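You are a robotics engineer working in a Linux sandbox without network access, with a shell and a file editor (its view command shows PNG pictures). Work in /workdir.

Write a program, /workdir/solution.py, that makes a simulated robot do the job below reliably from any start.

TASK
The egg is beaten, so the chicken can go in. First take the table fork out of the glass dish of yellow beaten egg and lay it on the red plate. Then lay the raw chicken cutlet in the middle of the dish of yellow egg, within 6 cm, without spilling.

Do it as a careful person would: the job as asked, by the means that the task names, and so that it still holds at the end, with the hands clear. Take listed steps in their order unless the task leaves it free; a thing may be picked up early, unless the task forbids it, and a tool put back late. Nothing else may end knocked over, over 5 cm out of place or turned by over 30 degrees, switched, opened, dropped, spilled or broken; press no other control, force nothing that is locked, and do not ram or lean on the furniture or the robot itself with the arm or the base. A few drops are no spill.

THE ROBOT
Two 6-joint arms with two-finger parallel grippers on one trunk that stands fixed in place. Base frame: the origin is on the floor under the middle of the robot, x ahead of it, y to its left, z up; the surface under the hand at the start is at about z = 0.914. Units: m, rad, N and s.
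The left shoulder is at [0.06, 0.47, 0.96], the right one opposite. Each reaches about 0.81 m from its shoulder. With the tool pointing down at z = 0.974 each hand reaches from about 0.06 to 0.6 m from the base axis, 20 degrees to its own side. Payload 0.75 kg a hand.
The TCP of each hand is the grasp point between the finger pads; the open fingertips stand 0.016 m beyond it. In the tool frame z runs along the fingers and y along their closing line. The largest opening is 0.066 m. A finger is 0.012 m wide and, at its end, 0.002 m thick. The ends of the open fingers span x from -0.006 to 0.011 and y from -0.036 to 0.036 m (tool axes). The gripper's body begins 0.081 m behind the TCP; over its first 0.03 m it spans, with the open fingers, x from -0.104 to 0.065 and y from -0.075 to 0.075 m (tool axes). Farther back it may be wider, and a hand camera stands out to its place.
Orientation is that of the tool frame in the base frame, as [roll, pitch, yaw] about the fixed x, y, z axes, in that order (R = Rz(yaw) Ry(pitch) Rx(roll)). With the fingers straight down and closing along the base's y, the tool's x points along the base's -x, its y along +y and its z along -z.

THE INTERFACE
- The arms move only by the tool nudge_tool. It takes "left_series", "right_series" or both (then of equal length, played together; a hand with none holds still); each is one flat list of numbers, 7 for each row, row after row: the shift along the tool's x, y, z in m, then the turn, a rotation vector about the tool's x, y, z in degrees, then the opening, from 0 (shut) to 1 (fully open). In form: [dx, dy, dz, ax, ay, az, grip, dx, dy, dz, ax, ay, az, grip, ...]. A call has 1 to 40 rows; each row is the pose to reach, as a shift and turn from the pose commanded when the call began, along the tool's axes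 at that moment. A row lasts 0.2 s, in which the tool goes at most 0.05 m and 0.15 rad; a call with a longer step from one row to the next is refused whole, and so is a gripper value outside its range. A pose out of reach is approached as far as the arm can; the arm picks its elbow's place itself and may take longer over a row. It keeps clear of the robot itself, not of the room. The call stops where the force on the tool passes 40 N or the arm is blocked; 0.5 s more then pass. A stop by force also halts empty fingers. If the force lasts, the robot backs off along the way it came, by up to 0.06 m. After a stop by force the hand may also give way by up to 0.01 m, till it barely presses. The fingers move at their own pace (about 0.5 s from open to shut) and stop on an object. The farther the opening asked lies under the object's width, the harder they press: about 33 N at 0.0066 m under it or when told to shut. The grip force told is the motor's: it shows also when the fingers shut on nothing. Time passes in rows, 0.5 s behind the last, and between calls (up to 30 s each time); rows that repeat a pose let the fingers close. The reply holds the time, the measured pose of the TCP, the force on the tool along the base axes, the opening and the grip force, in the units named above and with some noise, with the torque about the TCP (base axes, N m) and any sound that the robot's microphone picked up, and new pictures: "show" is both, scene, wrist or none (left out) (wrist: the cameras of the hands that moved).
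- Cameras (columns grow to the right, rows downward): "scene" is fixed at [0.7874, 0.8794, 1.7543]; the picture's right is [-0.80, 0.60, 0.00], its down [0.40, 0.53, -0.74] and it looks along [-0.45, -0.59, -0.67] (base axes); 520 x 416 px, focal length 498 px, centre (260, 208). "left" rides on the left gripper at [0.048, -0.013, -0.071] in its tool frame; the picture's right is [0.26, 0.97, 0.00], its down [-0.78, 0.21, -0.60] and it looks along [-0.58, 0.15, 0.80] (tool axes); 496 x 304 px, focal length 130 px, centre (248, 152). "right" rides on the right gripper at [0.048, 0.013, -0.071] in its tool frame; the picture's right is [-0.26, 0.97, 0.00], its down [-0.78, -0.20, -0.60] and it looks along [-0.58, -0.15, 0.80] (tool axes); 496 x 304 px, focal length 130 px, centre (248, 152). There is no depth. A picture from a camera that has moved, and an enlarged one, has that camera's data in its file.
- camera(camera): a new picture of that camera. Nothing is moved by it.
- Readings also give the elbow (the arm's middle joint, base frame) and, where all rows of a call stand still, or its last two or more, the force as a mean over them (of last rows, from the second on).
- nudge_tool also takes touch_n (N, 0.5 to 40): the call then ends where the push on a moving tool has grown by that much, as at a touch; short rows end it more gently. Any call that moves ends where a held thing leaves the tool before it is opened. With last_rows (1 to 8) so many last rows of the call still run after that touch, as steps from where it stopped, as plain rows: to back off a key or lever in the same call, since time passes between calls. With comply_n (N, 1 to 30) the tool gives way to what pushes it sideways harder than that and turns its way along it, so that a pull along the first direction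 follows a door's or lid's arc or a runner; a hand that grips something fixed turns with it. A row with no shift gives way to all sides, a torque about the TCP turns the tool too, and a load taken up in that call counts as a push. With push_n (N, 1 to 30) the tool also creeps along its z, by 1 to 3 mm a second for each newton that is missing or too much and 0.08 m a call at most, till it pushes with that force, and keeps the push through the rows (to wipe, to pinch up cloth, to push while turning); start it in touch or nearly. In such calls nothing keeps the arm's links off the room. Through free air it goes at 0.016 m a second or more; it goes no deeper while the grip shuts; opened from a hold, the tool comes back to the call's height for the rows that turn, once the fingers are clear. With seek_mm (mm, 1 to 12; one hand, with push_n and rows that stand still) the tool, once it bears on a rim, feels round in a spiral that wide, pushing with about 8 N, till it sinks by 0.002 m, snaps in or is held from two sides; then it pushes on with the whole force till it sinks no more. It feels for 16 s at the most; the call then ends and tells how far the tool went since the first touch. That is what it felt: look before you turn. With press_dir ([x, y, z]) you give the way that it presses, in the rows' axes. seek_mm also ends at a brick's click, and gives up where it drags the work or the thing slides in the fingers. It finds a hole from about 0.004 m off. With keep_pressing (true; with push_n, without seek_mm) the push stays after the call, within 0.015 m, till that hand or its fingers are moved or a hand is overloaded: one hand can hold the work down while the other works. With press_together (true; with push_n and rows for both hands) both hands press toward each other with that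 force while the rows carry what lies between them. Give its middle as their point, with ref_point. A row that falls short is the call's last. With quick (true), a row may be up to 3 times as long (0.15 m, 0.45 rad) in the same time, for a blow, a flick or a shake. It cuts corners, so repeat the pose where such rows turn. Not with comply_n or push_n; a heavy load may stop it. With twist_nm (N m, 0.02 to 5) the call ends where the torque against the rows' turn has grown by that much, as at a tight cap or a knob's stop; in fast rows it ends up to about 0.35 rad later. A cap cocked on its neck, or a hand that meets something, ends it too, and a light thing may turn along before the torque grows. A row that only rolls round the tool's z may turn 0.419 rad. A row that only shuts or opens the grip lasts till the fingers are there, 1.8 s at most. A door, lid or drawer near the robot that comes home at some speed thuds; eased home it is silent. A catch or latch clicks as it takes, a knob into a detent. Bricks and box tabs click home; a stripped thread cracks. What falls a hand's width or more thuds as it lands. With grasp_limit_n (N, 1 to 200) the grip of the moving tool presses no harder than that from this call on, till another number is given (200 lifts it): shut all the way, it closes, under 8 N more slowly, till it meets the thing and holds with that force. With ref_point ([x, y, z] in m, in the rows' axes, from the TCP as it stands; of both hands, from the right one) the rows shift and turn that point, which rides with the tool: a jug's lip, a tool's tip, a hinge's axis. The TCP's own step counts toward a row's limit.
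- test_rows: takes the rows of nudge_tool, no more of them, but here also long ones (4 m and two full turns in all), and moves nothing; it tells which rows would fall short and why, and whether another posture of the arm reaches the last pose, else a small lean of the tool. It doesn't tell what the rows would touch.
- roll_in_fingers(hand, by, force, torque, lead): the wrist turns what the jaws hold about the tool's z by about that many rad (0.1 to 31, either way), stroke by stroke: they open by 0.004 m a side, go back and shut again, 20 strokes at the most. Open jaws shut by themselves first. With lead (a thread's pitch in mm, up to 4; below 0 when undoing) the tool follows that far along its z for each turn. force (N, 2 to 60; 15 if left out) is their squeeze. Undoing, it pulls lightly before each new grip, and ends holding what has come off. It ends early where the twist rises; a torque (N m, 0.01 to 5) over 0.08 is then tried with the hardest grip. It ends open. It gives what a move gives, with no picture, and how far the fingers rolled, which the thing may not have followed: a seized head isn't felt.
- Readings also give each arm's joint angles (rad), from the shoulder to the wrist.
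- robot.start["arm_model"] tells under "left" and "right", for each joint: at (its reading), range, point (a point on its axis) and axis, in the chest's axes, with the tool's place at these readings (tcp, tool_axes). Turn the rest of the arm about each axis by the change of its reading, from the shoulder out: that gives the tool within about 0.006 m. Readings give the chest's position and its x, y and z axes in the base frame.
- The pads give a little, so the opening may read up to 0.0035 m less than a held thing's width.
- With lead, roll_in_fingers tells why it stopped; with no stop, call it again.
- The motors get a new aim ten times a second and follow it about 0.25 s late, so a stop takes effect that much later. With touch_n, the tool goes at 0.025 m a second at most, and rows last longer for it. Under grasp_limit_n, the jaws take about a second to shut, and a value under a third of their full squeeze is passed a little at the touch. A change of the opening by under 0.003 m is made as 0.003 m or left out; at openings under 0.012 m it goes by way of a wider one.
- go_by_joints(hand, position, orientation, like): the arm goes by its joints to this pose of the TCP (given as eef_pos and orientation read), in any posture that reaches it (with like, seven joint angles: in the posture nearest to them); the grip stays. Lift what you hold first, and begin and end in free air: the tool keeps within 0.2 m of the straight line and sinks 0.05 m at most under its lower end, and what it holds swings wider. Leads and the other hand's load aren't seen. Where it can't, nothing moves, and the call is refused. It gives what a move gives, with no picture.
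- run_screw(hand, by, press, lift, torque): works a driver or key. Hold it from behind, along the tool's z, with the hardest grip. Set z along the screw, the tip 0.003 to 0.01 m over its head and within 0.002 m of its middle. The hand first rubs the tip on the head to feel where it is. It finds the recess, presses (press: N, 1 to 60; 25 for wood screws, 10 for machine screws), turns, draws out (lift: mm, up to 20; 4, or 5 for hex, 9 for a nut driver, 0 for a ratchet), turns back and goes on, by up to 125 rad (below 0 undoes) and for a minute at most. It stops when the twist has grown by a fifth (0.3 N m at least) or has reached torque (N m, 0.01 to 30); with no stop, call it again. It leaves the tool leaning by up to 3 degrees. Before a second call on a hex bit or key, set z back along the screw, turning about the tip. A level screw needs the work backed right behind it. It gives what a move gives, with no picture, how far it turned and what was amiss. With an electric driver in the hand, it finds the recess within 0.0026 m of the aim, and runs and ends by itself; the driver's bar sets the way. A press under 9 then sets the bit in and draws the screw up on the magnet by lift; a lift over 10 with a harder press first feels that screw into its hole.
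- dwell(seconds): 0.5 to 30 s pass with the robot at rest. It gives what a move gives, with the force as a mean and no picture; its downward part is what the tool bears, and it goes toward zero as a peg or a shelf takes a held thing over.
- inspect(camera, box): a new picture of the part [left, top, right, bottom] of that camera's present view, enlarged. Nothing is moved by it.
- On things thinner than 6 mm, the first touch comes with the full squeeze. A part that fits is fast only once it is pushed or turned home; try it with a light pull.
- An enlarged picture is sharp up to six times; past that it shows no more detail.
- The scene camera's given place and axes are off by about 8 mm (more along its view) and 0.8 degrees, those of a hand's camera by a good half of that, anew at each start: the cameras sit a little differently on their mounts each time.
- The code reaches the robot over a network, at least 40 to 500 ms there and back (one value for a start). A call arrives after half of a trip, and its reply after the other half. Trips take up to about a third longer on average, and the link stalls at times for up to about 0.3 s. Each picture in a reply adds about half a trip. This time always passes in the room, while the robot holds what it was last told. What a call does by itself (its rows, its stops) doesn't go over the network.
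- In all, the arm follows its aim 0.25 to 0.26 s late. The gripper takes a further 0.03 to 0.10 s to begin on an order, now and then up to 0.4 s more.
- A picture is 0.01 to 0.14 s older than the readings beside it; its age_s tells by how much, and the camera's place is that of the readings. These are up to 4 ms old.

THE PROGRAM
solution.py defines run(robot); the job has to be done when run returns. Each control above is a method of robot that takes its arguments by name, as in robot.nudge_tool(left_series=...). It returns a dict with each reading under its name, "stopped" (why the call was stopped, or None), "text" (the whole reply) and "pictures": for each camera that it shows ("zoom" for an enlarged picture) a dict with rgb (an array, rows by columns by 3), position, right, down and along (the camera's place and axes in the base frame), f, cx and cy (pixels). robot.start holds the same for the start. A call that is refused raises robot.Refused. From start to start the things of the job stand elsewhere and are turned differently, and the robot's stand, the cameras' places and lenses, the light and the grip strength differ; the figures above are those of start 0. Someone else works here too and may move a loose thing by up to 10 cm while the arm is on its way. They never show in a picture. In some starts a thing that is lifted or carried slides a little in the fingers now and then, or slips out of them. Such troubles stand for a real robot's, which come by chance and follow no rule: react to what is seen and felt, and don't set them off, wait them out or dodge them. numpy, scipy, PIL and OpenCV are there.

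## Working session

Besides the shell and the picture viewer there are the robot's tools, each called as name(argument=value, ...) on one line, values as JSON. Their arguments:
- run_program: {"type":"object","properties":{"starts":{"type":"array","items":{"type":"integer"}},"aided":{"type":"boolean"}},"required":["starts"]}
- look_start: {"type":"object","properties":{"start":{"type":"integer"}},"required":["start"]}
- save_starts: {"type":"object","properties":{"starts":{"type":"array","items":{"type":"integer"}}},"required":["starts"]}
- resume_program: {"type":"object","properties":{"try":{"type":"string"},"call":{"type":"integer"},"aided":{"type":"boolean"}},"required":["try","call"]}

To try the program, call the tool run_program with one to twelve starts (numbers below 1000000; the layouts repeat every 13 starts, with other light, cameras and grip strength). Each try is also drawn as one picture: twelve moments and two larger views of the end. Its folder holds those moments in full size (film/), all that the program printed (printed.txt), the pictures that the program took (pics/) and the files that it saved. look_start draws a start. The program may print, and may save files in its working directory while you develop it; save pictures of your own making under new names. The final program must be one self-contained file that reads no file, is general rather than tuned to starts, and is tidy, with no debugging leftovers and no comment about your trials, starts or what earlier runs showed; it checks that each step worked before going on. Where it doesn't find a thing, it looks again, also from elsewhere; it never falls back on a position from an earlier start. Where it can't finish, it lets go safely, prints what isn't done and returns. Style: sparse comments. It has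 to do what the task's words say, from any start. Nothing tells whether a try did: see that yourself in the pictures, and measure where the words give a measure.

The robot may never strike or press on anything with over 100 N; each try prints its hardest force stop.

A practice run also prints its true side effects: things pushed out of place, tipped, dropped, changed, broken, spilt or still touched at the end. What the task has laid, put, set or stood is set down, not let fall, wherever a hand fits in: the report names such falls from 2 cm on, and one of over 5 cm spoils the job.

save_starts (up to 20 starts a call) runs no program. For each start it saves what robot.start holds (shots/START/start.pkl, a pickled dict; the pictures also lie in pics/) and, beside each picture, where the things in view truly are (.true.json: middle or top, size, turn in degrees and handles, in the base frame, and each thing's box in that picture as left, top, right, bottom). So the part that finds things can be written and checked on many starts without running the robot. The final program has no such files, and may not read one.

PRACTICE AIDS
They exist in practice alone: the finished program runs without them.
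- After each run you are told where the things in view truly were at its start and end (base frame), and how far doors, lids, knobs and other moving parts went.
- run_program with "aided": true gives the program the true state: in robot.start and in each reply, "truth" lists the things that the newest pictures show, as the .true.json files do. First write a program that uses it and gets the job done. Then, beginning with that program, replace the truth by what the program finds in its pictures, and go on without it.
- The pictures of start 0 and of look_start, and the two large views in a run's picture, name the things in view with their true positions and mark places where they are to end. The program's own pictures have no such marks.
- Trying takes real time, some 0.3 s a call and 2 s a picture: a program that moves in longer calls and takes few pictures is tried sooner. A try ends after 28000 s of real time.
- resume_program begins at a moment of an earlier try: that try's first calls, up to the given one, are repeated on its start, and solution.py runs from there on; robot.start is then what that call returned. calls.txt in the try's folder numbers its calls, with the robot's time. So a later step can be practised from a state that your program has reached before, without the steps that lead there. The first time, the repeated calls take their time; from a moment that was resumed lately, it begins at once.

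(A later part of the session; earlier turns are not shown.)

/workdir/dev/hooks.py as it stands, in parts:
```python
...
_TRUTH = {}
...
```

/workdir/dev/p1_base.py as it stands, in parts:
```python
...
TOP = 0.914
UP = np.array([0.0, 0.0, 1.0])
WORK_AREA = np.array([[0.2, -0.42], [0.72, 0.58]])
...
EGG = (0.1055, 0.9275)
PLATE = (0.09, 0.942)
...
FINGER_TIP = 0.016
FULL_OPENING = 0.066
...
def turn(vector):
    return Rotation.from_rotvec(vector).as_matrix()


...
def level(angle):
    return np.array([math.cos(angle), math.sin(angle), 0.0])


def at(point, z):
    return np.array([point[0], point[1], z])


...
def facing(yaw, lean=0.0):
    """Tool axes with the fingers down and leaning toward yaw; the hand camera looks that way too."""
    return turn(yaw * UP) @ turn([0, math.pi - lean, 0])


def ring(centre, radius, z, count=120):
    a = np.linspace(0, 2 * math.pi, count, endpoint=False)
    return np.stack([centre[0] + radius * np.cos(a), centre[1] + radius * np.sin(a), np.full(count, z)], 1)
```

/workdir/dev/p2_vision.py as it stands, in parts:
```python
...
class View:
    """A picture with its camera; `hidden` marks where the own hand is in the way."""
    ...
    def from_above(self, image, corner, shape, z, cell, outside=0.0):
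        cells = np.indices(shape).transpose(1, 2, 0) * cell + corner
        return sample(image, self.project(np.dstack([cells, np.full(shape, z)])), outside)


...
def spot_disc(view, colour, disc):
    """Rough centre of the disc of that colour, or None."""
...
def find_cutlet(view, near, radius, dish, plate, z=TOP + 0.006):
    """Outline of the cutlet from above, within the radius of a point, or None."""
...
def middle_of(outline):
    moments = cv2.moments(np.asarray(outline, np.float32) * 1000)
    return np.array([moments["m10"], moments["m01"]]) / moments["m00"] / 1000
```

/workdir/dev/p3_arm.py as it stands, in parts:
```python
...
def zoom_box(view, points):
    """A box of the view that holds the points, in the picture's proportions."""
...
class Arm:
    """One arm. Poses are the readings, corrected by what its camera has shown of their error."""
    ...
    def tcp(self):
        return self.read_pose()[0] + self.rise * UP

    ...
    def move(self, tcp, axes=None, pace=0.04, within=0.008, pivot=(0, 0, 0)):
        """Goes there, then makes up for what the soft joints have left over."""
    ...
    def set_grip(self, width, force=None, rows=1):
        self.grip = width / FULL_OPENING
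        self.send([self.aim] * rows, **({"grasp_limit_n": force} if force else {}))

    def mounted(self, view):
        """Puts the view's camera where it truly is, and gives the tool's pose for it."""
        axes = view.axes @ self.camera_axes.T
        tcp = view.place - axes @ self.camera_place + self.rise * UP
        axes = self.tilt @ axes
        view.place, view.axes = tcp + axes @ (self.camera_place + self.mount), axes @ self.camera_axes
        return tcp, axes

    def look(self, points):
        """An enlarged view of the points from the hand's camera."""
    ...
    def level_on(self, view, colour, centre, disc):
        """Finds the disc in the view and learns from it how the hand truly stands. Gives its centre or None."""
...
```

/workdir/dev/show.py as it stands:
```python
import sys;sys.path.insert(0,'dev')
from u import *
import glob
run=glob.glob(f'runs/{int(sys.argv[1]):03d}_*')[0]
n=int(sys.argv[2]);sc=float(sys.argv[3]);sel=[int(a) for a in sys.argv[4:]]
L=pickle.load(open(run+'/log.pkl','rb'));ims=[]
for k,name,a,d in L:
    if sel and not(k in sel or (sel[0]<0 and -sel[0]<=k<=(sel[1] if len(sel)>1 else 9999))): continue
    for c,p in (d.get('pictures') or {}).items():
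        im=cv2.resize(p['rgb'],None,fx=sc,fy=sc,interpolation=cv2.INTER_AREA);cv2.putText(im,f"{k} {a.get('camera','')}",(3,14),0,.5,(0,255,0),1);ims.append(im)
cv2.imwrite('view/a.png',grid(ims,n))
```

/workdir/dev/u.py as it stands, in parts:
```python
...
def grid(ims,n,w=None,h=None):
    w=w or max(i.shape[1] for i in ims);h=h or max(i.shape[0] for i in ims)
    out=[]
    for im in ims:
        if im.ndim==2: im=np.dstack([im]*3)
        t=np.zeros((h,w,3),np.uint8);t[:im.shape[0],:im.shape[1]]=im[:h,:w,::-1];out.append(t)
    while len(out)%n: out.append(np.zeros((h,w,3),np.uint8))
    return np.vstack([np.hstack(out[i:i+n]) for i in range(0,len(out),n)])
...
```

```bash
cd /workdir && cat runs/007_start7/printed.txt | head -30; cat runs/007_start7/calls.txt | cut -c1-200; python3 dev/show.py 7 3 1
```

```text
   err [-3.3 -2.1  1.3] run [-0.9   -1.103  1.248  0.002  0.104 -0.898] found [ 0.019 -0.01   0.003 -0.019  0.001  0.012]
   err [-1.7 -0.7 -3. ] run [ 0.168  0.427 -0.597 -0.002  0.161  0.166] found [ 0.006  0.021 -0.033 -0.004  0.011  0.004]
[0.4492 0.3209] [0.442, 0.319, 0.94] [-2.1392 -2.7171  0.    ] 0.0011079671011337538 [ 0.0021  0.0002 -0.0069] 0.9000000953674316
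   err [ 4.3 -5.  -0.7] run [-0.621  0.169 -0.066  0.004 -0.436 -0.626] found [-0.002 -0.001  0.003 -0.004 -0.013  0.   ]
cutlet [0.3658 0.0539] {'name': 'chicken cutlet', 'centre': [0.357, 0.05, 0.921], 'corners': [[0.378, 0.015, 0.919], [0.392, 0.059, 0.92], [0.341, 0.083, 0.919], [0.34, 0.017, 0.921]], 'top_z': 0.932}
chord -0.030449782574696632 0.030550219973401932
   err [1.  1.8 3.8] run [ 0.053  0.071 -0.002 -0.014 -0.067  0.057] found [ 0.002  0.017 -0.001 -0.006 -0.007 -0.   ]
   err [-1.9  2.1 -3.2] run [-0.003  0.012 -0.009 -0.001  0.006 -0.005] found [-0.001  0.008 -0.007 -0.007 -0.005 -0.003]
   err [-0.5 -0.5 -3.1] run [ 0.001 -0.005 -0.001 -0.001 -0.013 -0.001] found [ 0.    -0.029 -0.008 -0.009 -0.007 -0.002]
   err [-1.1  0.1 -2.8] run [ 0.002 -0.005 -0.002 -0.001  0.002  0.001] found [ 0.002 -0.028 -0.011 -0.008  0.008 -0.001]
   err [-0.4 -0.5 -0.2] run [ 0.001  0.002  0.054  0.    -0.063  0.002] found [ 0.002  0.006  0.014 -0.006 -0.014  0.001]
   err [ 0.1 -1.   1.7] run [ 0.001  0.007  0.055  0.001 -0.066  0.003] found [ 0.002  0.01   0.018 -0.004 -0.014  0.002]
goal [0.3825 0.0558 0.9318] [0.3826 0.0548 0.9335]
{'name': 'chicken cutlet', 'centre': [0.357, 0.05, 0.921], 'corners': [[0.378, 0.015, 0.919], [0.392, 0.059, 0.92], [0.341, 0.083, 0.919], [0.34, 0.017, 0.921]], 'top_z': 0.932}
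{'name': 'chicken cutlet', 'centre': [0.357, 0.053, 0.921], 'corners': [[0.386, 0.03, 0.914], [0.392, 0.063, 0.922], [0.333, 0.078, 0.914], [0.334, 0.024, 0.914]], 'top_z': 0.932}
  [17] l 8 [0.3824, 0.057, 0.955] [3.1, -3.8, 1.9] 0.0139 0.1 stopped in row 4 (left hand): the held thing left the tool; the commanded pose is now the measured one 
Traceback (most recent call last):
  File "solution.py", line 679, in run
    try: _run(_Spy(robot))
         ~~~~^^^^^^^^^^^^^
  File "solution.py", line 648, in run
    L.move(g+[0,0,.07],ax,pace=.012);snap()
    ~~~~~~^^^^^^^^^^^^^^^^^^^^^^^^^^
  File "solution.py", line 575, in move
    self.play(self.route(tcp, axes, np.asarray(pivot, float), pace))
    ~~~~~~~~~^^^^^^^^^^^^^^^^^^^^^^^^^^^^^^^^^^^^^^^^^^^^^^^^^^^^^^^
1 3.8 s nudge_tool
2 5.5 s nudge_tool
3 5.6 s inspect
4 8.8 s nudge_tool
5 9.0 s inspect
6 10.2 s nudge_tool
7 11.0 s nudge_tool
8 11.9 s nudge_tool
9 12.8 s nudge_tool
10 14.0 s nudge_tool
11 15.7 s nudge_tool
12 15.8 s inspect
13 16.1 s inspect
14 20.1 s nudge_tool
15 20.2 s inspect
16 20.4 s inspect
17 23.0 s nudge_tool
```

View /workdir/view/a.png

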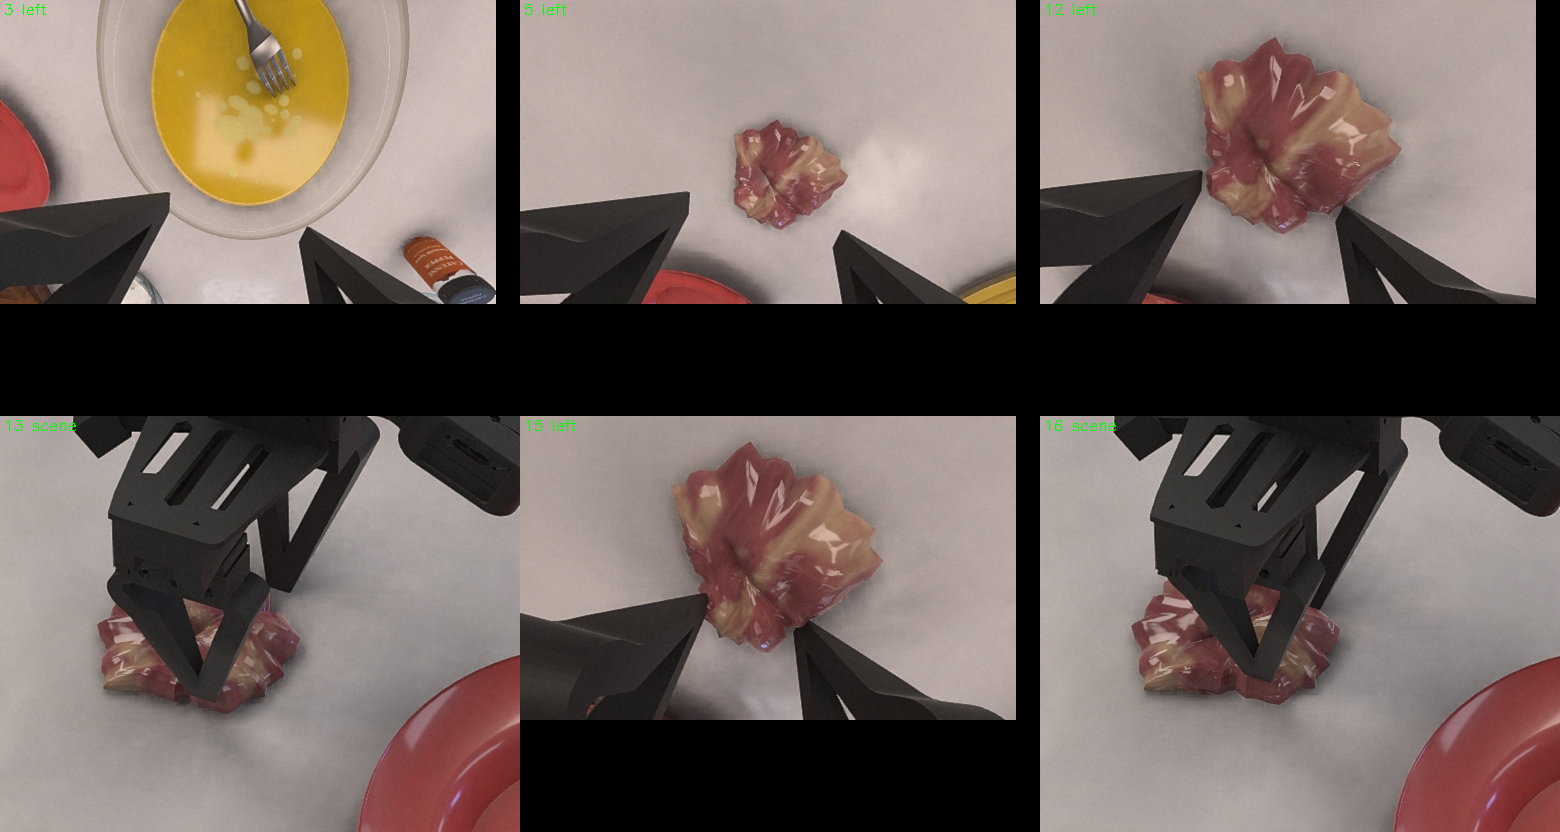

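```bash
cd /workdir && cat > /tmp/t.py <<'E'
import sys;sys.path.insert(0,'dev')
from u import *
exec(open('dev/p1_base.py').read());exec(open('dev/p2_vision.py').read());exec(open('dev/p3_arm.py').read())
L=pickle.load(open('runs/007_start7/log.pkl','rb'))
for k,n,a,d in L:
    if n=='nudge_tool': print(k,len(a.get('left_series',[]))//7,d['left_eef_pos'],d['left_force'],d['left_opening'],d['left_grasp_force'])
st=pickle.load(open('shots/7/start.pkl','rb'))
rd=dict(st);A=Arm(None,rd,'left');A.mount=np.array([0.0021,0.0002,-0.0069]);A.tilt=turn(np.radians([-2.14,-2.72,0]));A.rise=.0011
ims=[]
for k,n,a,d in L:
    if n=='inspect' and a['camera']=='left' and k>3:
        v=View(d['pictures']['zoom']);tcp,ax=A.mounted(v)
        c=np.array([.366,.054])-.06;cell=.00025
        im=v.from_above(v.rgb,c,(480,480),TOP+.004,cell)
        tips=[tcp+ax@[0,s*.033,.016] for s in(-1,1)]
        for t in tips: cv2.circle(im,tuple(((t[:2]-c)/cell).astype(int)[::-1].tolist()),4,(0,255,0),-1)
        for i in range(0,480,40): im[i,::4]=0;im[::4,i]=0
        print(k,tcp,tips)
        ims.append(im)
cv2.imwrite('view/a.png',grid(ims,3))
E
python3 /tmp/t.py
```

```text
1 0 [0.3402, 0.3207, 1.1125] [-3.8, 2.4, -5.1] 0.066 0.1
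2 5 [0.4683, 0.3273, 1.127] [-22.2, 7.1, -16.1] 0.066 0.1
4 11 [0.354, 0.0536, 1.0074] [-11.4, 16.6, -4.9] 0.066 0.1
6 2 [0.3835, 0.0576, 0.9745] [3.4, -4.9, 7.7] 0.066 0.0
7 1 [0.3806, 0.0579, 0.9675] [-15.7, 20.2, -6.8] 0.066 0.0
8 1 [0.382, 0.0553, 0.9676] [8.2, -9.5, -0.9] 0.066 0.1
9 1 [0.3814, 0.0559, 0.9679] [6.2, -7.3, -3.8] 0.066 0.0
10 3 [0.3821, 0.0553, 0.9505] [3.4, -4.2, 6.3] 0.066 0.0
11 5 [0.3826, 0.0548, 0.9324] [10.1, -13.5, 18.5] 0.066 0.1
14 8 [0.3839, 0.0574, 0.9311] [-0.2, 3.3, 8.8] 0.0428 3.4
17 8 [0.3824, 0.057, 0.955] [3.1, -3.8, 1.9] 0.0139 0.1
5 [0.3542 0.053  1.0082] [array([0.3556, 0.0184, 0.9963]), array([0.3559, 0.0839, 0.9886])]
12 [0.383  0.0546 0.9334] [array([0.3841, 0.0199, 0.9214]), array([0.3844, 0.0855, 0.9137])]
15 [0.3838 0.0573 0.9318] [array([0.3852, 0.0227, 0.9196]), array([0.3851, 0.0882, 0.9122])]
```

View /workdir/view/a.png

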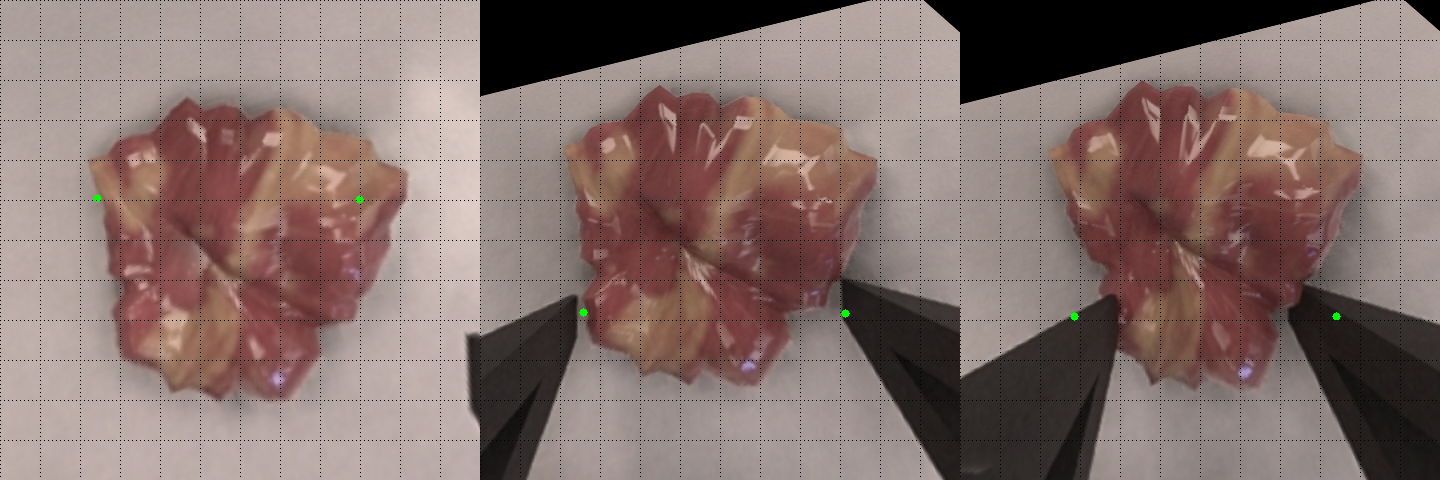

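```bash
cd /workdir && cat > dev/exp1.py <<'E'
def run(robot):
    rd=dict(robot.start)
    L,R=Arm(robot,rd,'left'),Arm(robot,rd,'right')
    v=View(rd['pictures']['scene'])
    D=spot_disc(v,v.yellow,EGG);P=spot_disc(v,v.red,PLATE)
    C=middle_of(find_cutlet(v,WORK_AREA.mean(0),.45,D,P))
    R.move([.25,-.45,1.15],facing(0),within=.05)
    L.move(at(D,1.13)+[-.05,0,0],facing(0))
    w=L.look(ring(D,.17,.93));D=L.level_on(w,w.yellow,D,EGG);print(D,_TRUTH['dish']['centre'],np.degrees(Rotation.from_matrix(L.tilt).as_rotvec()),L.rise,L.mount,L.mount_match)
    for yaw,off,lean,force,zt in EXP:
      try:
        print('EXP',yaw,off,lean,force,zt)
        ax=facing(math.radians(yaw),math.radians(lean))
        L.move(at(C,.93)-ax[:,2]*.06,ax)
        w=L.look(ring(C,.07,.92));o=find_cutlet(w,C,.08,D,P);C=middle_of(o);print('cutlet',C,_TRUTH['cutlet']['centre'])
        u=level(math.radians(yaw));vv=np.cross(UP,u);a=(o-C)@u[:2];b=(o-C)@vv[:2];m=abs(a-off)<.005
        print('chord',b[m].min().round(4),b[m].max().round(4))
        g=at(C,TOP+zt)+u*off+vv*(b[m].min()+b[m].max())/2-ax[:,2]*FINGER_TIP
        L.move(g+[0,0,.025],ax,within=.003,pace=.015)
        L.move(g,ax,within=.02,pace=.006);print('goal',g,L.tcp,rd['left_force'])
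        def snap(t):
            L.look(ring(L.tcp,.06,L.tcp[2]-.01));robot.inspect(camera='scene',box=zoom_box(v,ring(L.tcp,.08,L.tcp[2])));print(t,rd['time_s'],rd['left_opening'],rd['left_grasp_force'],_TRUTH['cutlet']['centre'],_TRUTH['cutlet']['top_z'])
        snap('down')
        L.set_grip(0,force,8);snap('shut')
        L.move(g+[0,0,.05],ax,pace=.01,within=.02);snap('up')
        L.move(g+[-.05,.1,.05],ax,within=.02);L.move(g+[0,0,.05],ax,within=.02);robot.dwell(seconds=5);snap('carried')
        L.move(g+[0,0,.005],ax,pace=.012,within=.02)
      except Trouble as e: print(e)
      L.set_grip(FULL_OPENING,rows=4)
      L.move(g+[0,0,.07],ax,pace=.02)
EXP=[(-50,0,8,5,.001),(-50,0,8,8,.001),(-50,0,8,15,.001),(0,.006,0,6,.001)]
E
cat dev/p1_base.py dev/p2_vision.py dev/p3_arm.py dev/exp1.py dev/hooks.py > solution.py
```

```text
(no output)
```

run_program(starts=[7], aided=true)

```text
start 7: the program ran to its end; ended at 120 s after 86 calls; force stops 0; side effects: none; picture: runs/008_start7/film.png
truly, at the start (base frame, m): table fork middle [0.354, 0.284, 0.963], turned 49.0 degrees; red side plate middle [0.539, -0.006, 0.928], turned 97.0 degrees; chicken cutlet middle [0.357, 0.05, 0.921]; egg pie dish middle [0.442, 0.319, 0.94], turned 83.0 degrees; nozzle cap middle [0.395, 0.66, 1.041], turned -80.0 degrees; oil squeeze bottle middle [0.336, 0.652, 1.0], turned -80.0 degrees; vinegar squeeze bottle middle [0.395, 0.66, 0.972], turned -80.0 degrees; cayenne jar lid middle [0.559, 0.616, 1.014], turned -38.0 degrees; cayenne pepper jar middle [0.559, 0.616, 0.966], turned -38.0 degrees; lid middle [0.354, 0.726, 1.109], turned -90.0 degrees; olive oil bottle middle [0.354, 0.726, 1.015], turned -90.0 degrees
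truly, at the end (base frame, m): table fork middle [0.354, 0.284, 0.963], turned 49.0 degrees; red side plate middle [0.539, -0.006, 0.928], turned 97.0 degrees; chicken cutlet middle [0.334, 0.03, 0.925]; egg pie dish middle [0.442, 0.319, 0.94], turned 83.0 degrees; cornstarch pie dish middle [0.781, 0.106, 0.936], turned -90.0 degrees
truly, parts that move: dish cupboard left door turns from 0 (shut) to 105 (open) degrees: 0 at the start, 0 to 0 on the way, 0 at the end
[0.4449 0.3271] [0.442, 0.319, 0.94] [-2.2582 -1.4489  0.    ] 0.001083920070508741 [ 0.0021  0.0003 -0.0068] 0.8993546366691589
EXP -50 0 8 5 0.001
cutlet [0.3625 0.0526] [0.357, 0.05, 0.921]
chord -0.037 0.0334
goal [0.3597 0.0531 0.9308] [0.3585 0.0521 0.9316] [4.9, -4.5, 8.0]
down 12.8 0.066 0.1 [0.357, 0.05, 0.921] 0.932
shut 16.7 0.0426 3.4 [0.359, 0.052, 0.931] 0.944
up 19.2 0.0295 3.6 [0.353, 0.051, 0.978] 0.993
carried 23.0 0.0266 4.1 [0.357, 0.049, 0.989] 1.005
EXP -50 0 8 8 0.001
cutlet [0.3614 0.0492] [0.355, 0.046, 0.921]
chord -0.0355 0.0327
goal [0.3589 0.05   0.9308] [0.3582 0.0498 0.9308] [7.2, -9.4, 14.6]
down 38.6 0.066 0.1 [0.355, 0.046, 0.921] 0.932
shut 43.5 0.0348 5.2 [0.363, 0.055, 0.934] 0.951
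up 46.2 0.0232 4.4 [0.354, 0.049, 0.991] 1.01
carried 49.5 0.0204 5.2 [0.354, 0.049, 0.985] 1.003
EXP -50 0 8 15 0.001
cutlet [0.3588 0.047 ] [0.352, 0.045, 0.922]
chord -0.0331 0.0336
goal [0.3576 0.0488 0.9308] [0.3584 0.0472 0.932 ] [3.6, -4.6, 6.9]
down 65.1 0.066 0.0 [0.352, 0.045, 0.922] 0.933
shut 71.5 0.0099 12.8 [0.355, 0.054, 0.935] 0.959
up 74.0 0.0085 13.4 [0.348, 0.052, 0.982] 1.006
carried 77.3 0.0085 13.6 [0.352, 0.054, 0.989] 1.013
EXP 0 0.006 0 6 0.001
cutlet [0.3569 0.0409] [0.347, 0.04, 0.925]
chord -0.0319 0.0301
goal [0.3629 0.04   0.931 ] [0.3624 0.0421 0.9301] [7.9, -10.0, 11.9]
down 96.8 0.0655 0.3 [0.348, 0.038, 0.925] 0.937
shut 102.5 0.0349 3.9 [0.349, 0.037, 0.932] 0.948
up 105.6 0.0196 4.6 [0.347, 0.037, 0.985] 1.003
carried 109.0 0.0195 3.9 [0.344, 0.033, 0.984] 1.002
```

```bash
cd /workdir && python3 dev/show.py 8 4 0.75 -4 48
```

```text
(no output)
```

View /workdir/view/a.png

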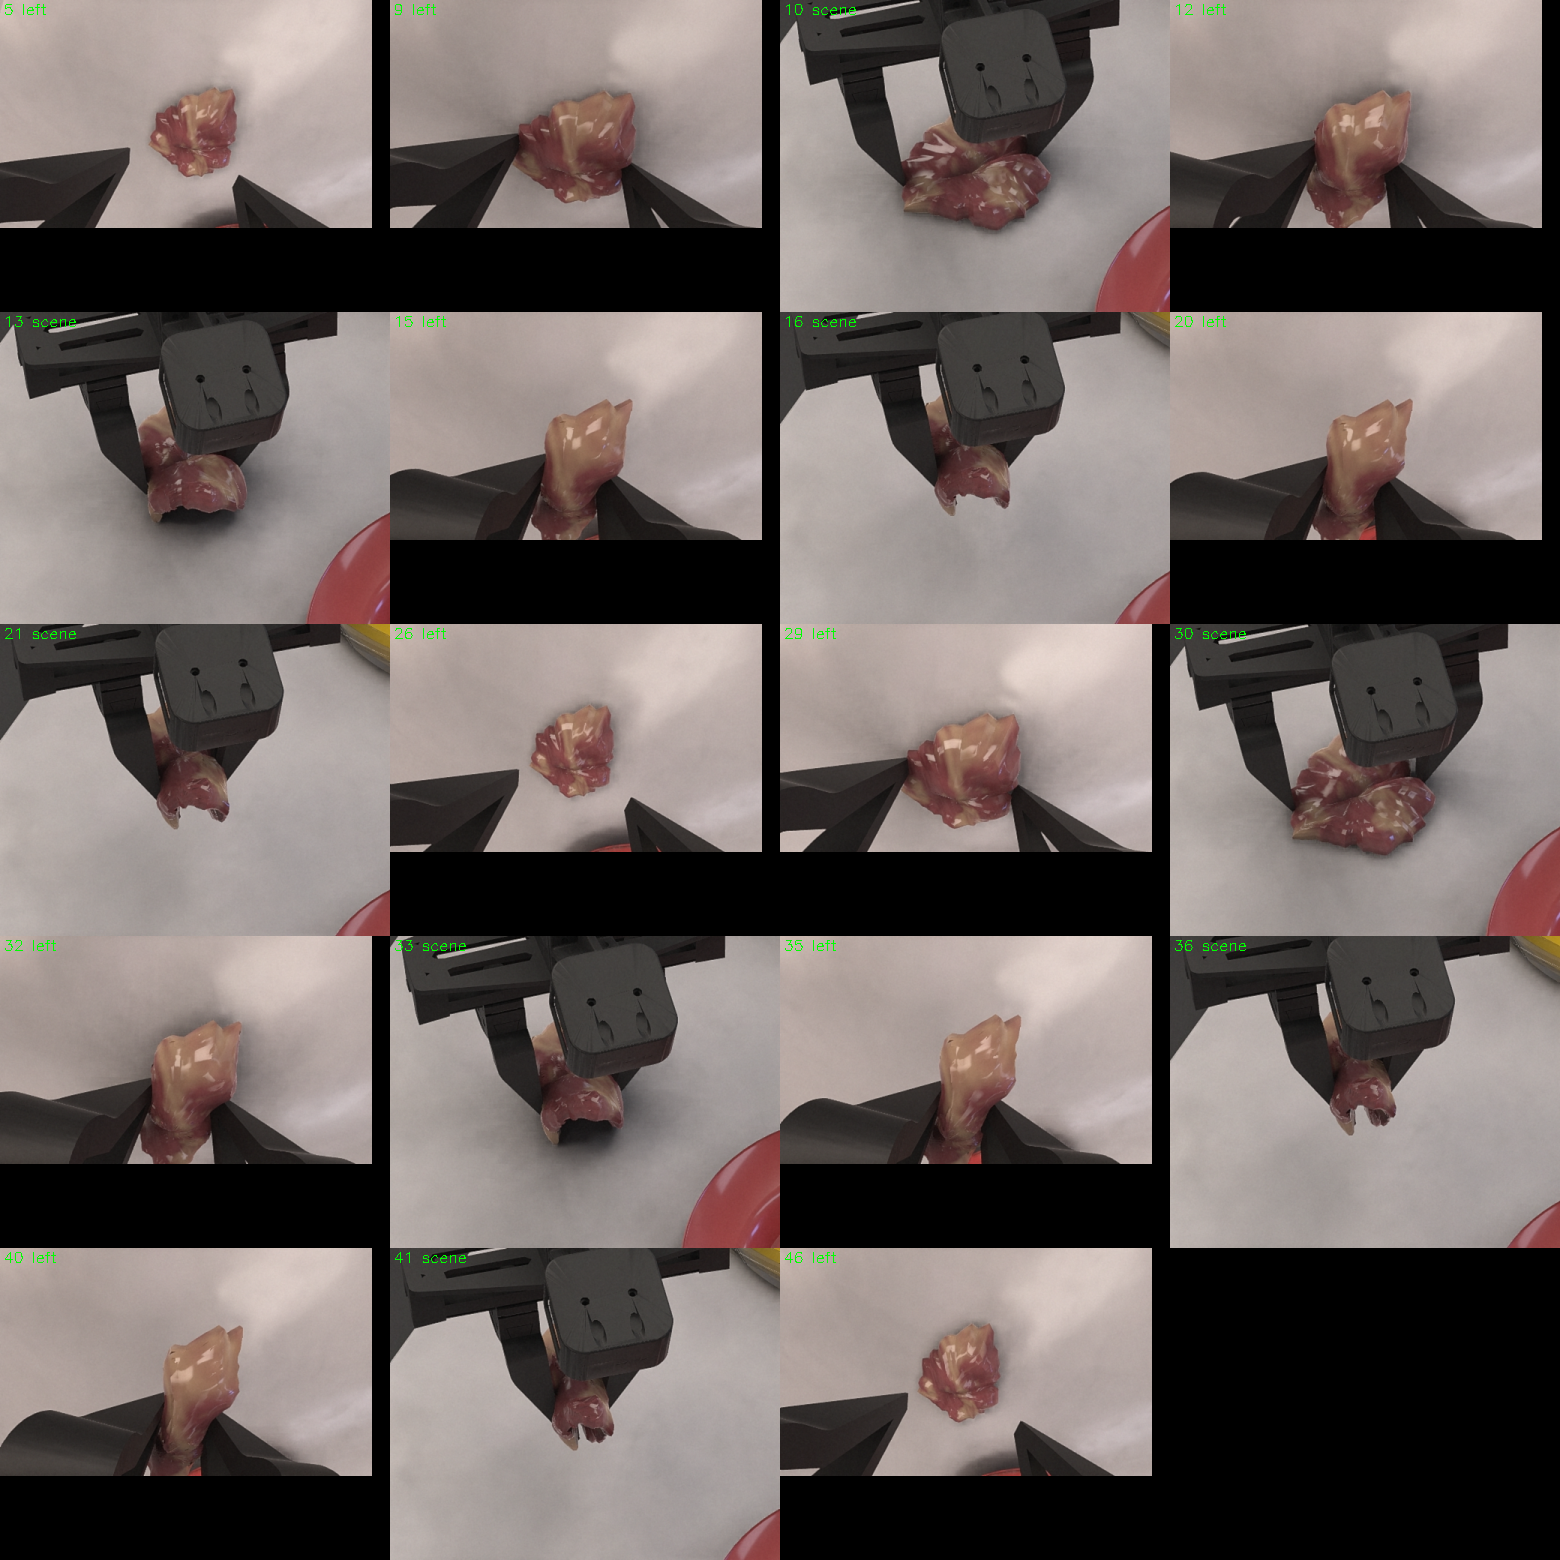

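```bash
cd /workdir && cat > /tmp/t.py <<'E'
import sys;sys.path.insert(0,'dev')
from u import *
import glob
for s in range(13):
    if s==8: continue
    T={}
    for f in glob.glob(f'shots/{s}/pics/*.true.json'):
        t=json.load(open(f));t=t if isinstance(t,list) else t['things']
        for o in t:T[o['name']]=o
    if s==0: print(json.dumps(T,indent=None)[:3000])
    d=np.array(T['egg pie dish']['centre'])
    st=pickle.load(open(f'shots/{s}/start.pkl','rb'))
    print(s,'D',d[:2],'P',T['red side plate']['centre'][:2],'C',T['chicken cutlet']['centre'][:2],'fork',T['table fork'].get('turn_deg',T['table fork'].get('yaw_deg')),'L',st['left_eef_pos'],'R',st['right_eef_pos'],'cam',np.round(st['pictures']['scene']['position'],2))
    print('     ',[(k[:7],(np.array(o['centre'][:2])-d[:2]).round(2).tolist()) for k,o in T.items() if k not in('egg pie dish','red side plate','chicken cutlet','table fork') and 'lid' not in k and 'cap' not in k])
E
python3 /tmp/t.py
```

```text
{"table fork": {"name": "table fork", "centre": [0.438, 0.202, 0.963], "size": [0.202, 0.025, 0.017], "yaw": 165.0, "tilt": 21, "foot_top_z": [0.919, 1.006]}, "red side plate": {"name": "red side plate", "centre": [0.49, -0.17, 0.928], "size": [0.18, 0.18, 0.029], "yaw": -107.0, "tilt": 0, "foot_top_z": [0.914, 0.943]}, "chicken cutlet": {"name": "chicken cutlet", "centre": [0.357, -0.05, 0.921], "corners": [[0.378, -0.085, 0.919], [0.392, -0.041, 0.92], [0.341, -0.017, 0.919], [0.34, -0.083, 0.921]], "top_z": 0.932}, "egg pie dish": {"name": "egg pie dish", "centre": [0.367, 0.265, 0.94], "size": [0.276, 0.276, 0.052], "yaw": -161.0, "tilt": 0, "foot_top_z": [0.914, 0.966], "box": [0, 50, 34, 154]}, "lid": {"name": "lid", "centre": [0.354, 0.626, 1.109], "size": [0.034, 0.034, 0.022], "yaw": -90.0,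 "tilt": 0, "foot_top_z": [1.098, 1.12]}, "olive oil bottle": {"name": "olive oil bottle", "centre": [0.354, 0.626, 1.015], "size": [0.072, 0.072, 0.203], "yaw": -90.0, "tilt": 0, "foot_top_z": [0.914, 1.117], "box": [109, 92, 203, 134]}, "nozzle cap": {"name": "nozzle cap", "centre": [0.395, 0.56, 1.041], "size": [0.04, 0.039, 0.046], "yaw": -80.0, "tilt": 0, "foot_top_z": [1.018, 1.064]}, "oil squeeze bottle": {"name": "oil squeeze bottle", "centre": [0.336, 0.552, 1.0], "size": [0.058, 0.058, 0.172], "yaw": -80.0, "tilt": 0, "foot_top_z": [0.914, 1.085], "box": [8, 75, 161, 131]}, "vinegar squeeze bottle": {"name": "vinegar squeeze bottle", "centre": [0.395, 0.56, 0.972], "size": [0.05, 0.05, 0.116], "yaw": -80.0, "tilt": 0, "foot_top_z": [0.914, 1.03]}, "cayenne jar lid": {"name": "cayenne jar lid", "centre": [0.559, 0.516, 1.014], "size": [0.048, 0.048, 0.018], "yaw": -38.0, "tilt": 0, "foot_top_z": [1.005, 1.022]}, "cayenne pepper jar": {"name": "cayenne pepper jar", "centre": [0.559, 0.516, 0.966], "size": [0.047, 0.047, 0.105], "yaw": -38.0, "tilt": 0, "foot_top_z": [0.914, 1.019], "box": [132, 177, 149, 195]}}
0 D [0.367 0.265] P [0.49, -0.17] C [0.357, -0.05] fork None L [0.2958, 0.7436, 1.1097] R [0.2807, -0.075, 1.1113] cam [0.79 0.88 1.75]
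      [('olive o', [-0.01, 0.36]), ('oil squ', [-0.03, 0.29]), ('vinegar', [0.03, 0.3]), ('cayenne', [0.19, 0.25])]
1 D [0.366 0.312] P [0.499, 0.004] C [0.357, 0.0] fork None L [0.3559, 0.3378, 1.1123] R [0.3003, -0.4705, 1.1583] cam [ 0.59 -0.79  1.59]
      [('oil squ', [-0.03, 0.29]), ('vinegar', [0.03, 0.3]), ('cayenne', [0.19, 0.25]), ('olive o', [-0.01, 0.36])]
2 D [0.353 0.347] P [0.496, -0.026] C [0.357, 0.05] fork None L [0.3131, 0.2779, 1.1126] R [0.3004, -0.4701, 1.158] cam [1.   0.45 1.66]
      [('oil squ', [-0.02, 0.31]), ('vinegar', [0.04, 0.31])]
3 D [0.406 0.277] P [0.511, -0.052] C [0.357, 0.0] fork None L [0.3838, 0.3401, 1.1123] R [0.2876, -0.0398, 1.1104] cam [1.07 0.01 1.6 ]
      [('oil squ', [-0.07, 0.32]), ('vinegar', [-0.01, 0.33]), ('cayenne', [0.15, 0.29]), ('olive o', [-0.05, 0.4])]
4 D [0.378 0.213] P [0.53, -0.151] C [0.357, 0.0] fork None L [0.2591, 0.1304, 1.145] R [0.2759, -0.089, 1.1107] cam [ 0.8  -0.56  1.51]
      []
5 D [0.444 0.301] P [0.523, -0.074] C [0.407, 0.0] fork None L [0.2622, 0.771, 1.1105] R [0.2882, -0.0374, 1.111] cam [ 0.84 -0.4   1.68]
      [('olive o', [-0.04, 0.38]), ('oil squ', [-0.06, 0.3]), ('vinegar', [0.0, 0.31]), ('cayenne', [0.17, 0.26])]
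6 D [0.401 0.326] P [0.479, -0.101] C [0.357, 0.0] fork None L [0.2885, 0.2062, 1.1121] R [0.2853, -0.0526, 1.1103] cam [0.89 0.49 1.72]
      [('oil squ', [-0.06, 0.28]), ('vinegar', [-0.01, 0.28])]
7 D [0.442 0.319] P [0.539, -0.006] C [0.357, 0.05] fork None L [0.34, 0.3208, 1.1121] R [0.2848, -0.0542, 1.1105] cam [ 0.61 -0.46  1.58]
      [('oil squ', [-0.11, 0.33]), ('vinegar', [-0.05, 0.34]), ('cayenne', [0.12, 0.3]), ('olive o', [-0.09, 0.41])]
9 D [0.392 0.206] P [0.496, -0.171] C [0.357, -0.05] fork None L [0.2669, 0.1142, 1.1115] R [0.2797, -0.0764, 1.1101] cam [ 1.07 -0.02  1.56]
      []
10 D [0.438 0.323] P [0.555, -0.075] C [0.407, 0.0] fork None L [0.2579, 0.7737, 1.1103] R [0.2817, -0.0681, 1.1106] cam [1.04 0.22 1.89]
      [('olive o', [-0.03, 0.35]), ('oil squ', [-0.05, 0.28]), ('vinegar', [0.01, 0.29]), ('cayenne', [0.17, 0.24])]
11 D [0.406 0.217] P [0.503, -0.162] C [0.357, -0.05] fork None L [0.303, 0.1841, 1.1121] R [0.2773, -0.0856, 1.1106] cam [1.02 0.38 1.6 ]
      [('oil squ', [-0.07, 0.34]), ('vinegar', [-0.01, 0.34]), ('cayenne', [0.15, 0.3])]
12 D [0.43  0.365] P [0.514, -0.068] C [0.357, 0.05] fork None L [0.3378, 0.2481, 1.1116] R [0.3004, -0.4701, 1.1582] cam [0.77 0.71 1.7 ]
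      [('oil squ', [-0.09, 0.29]), ('vinegar', [-0.03, 0.3])]
```

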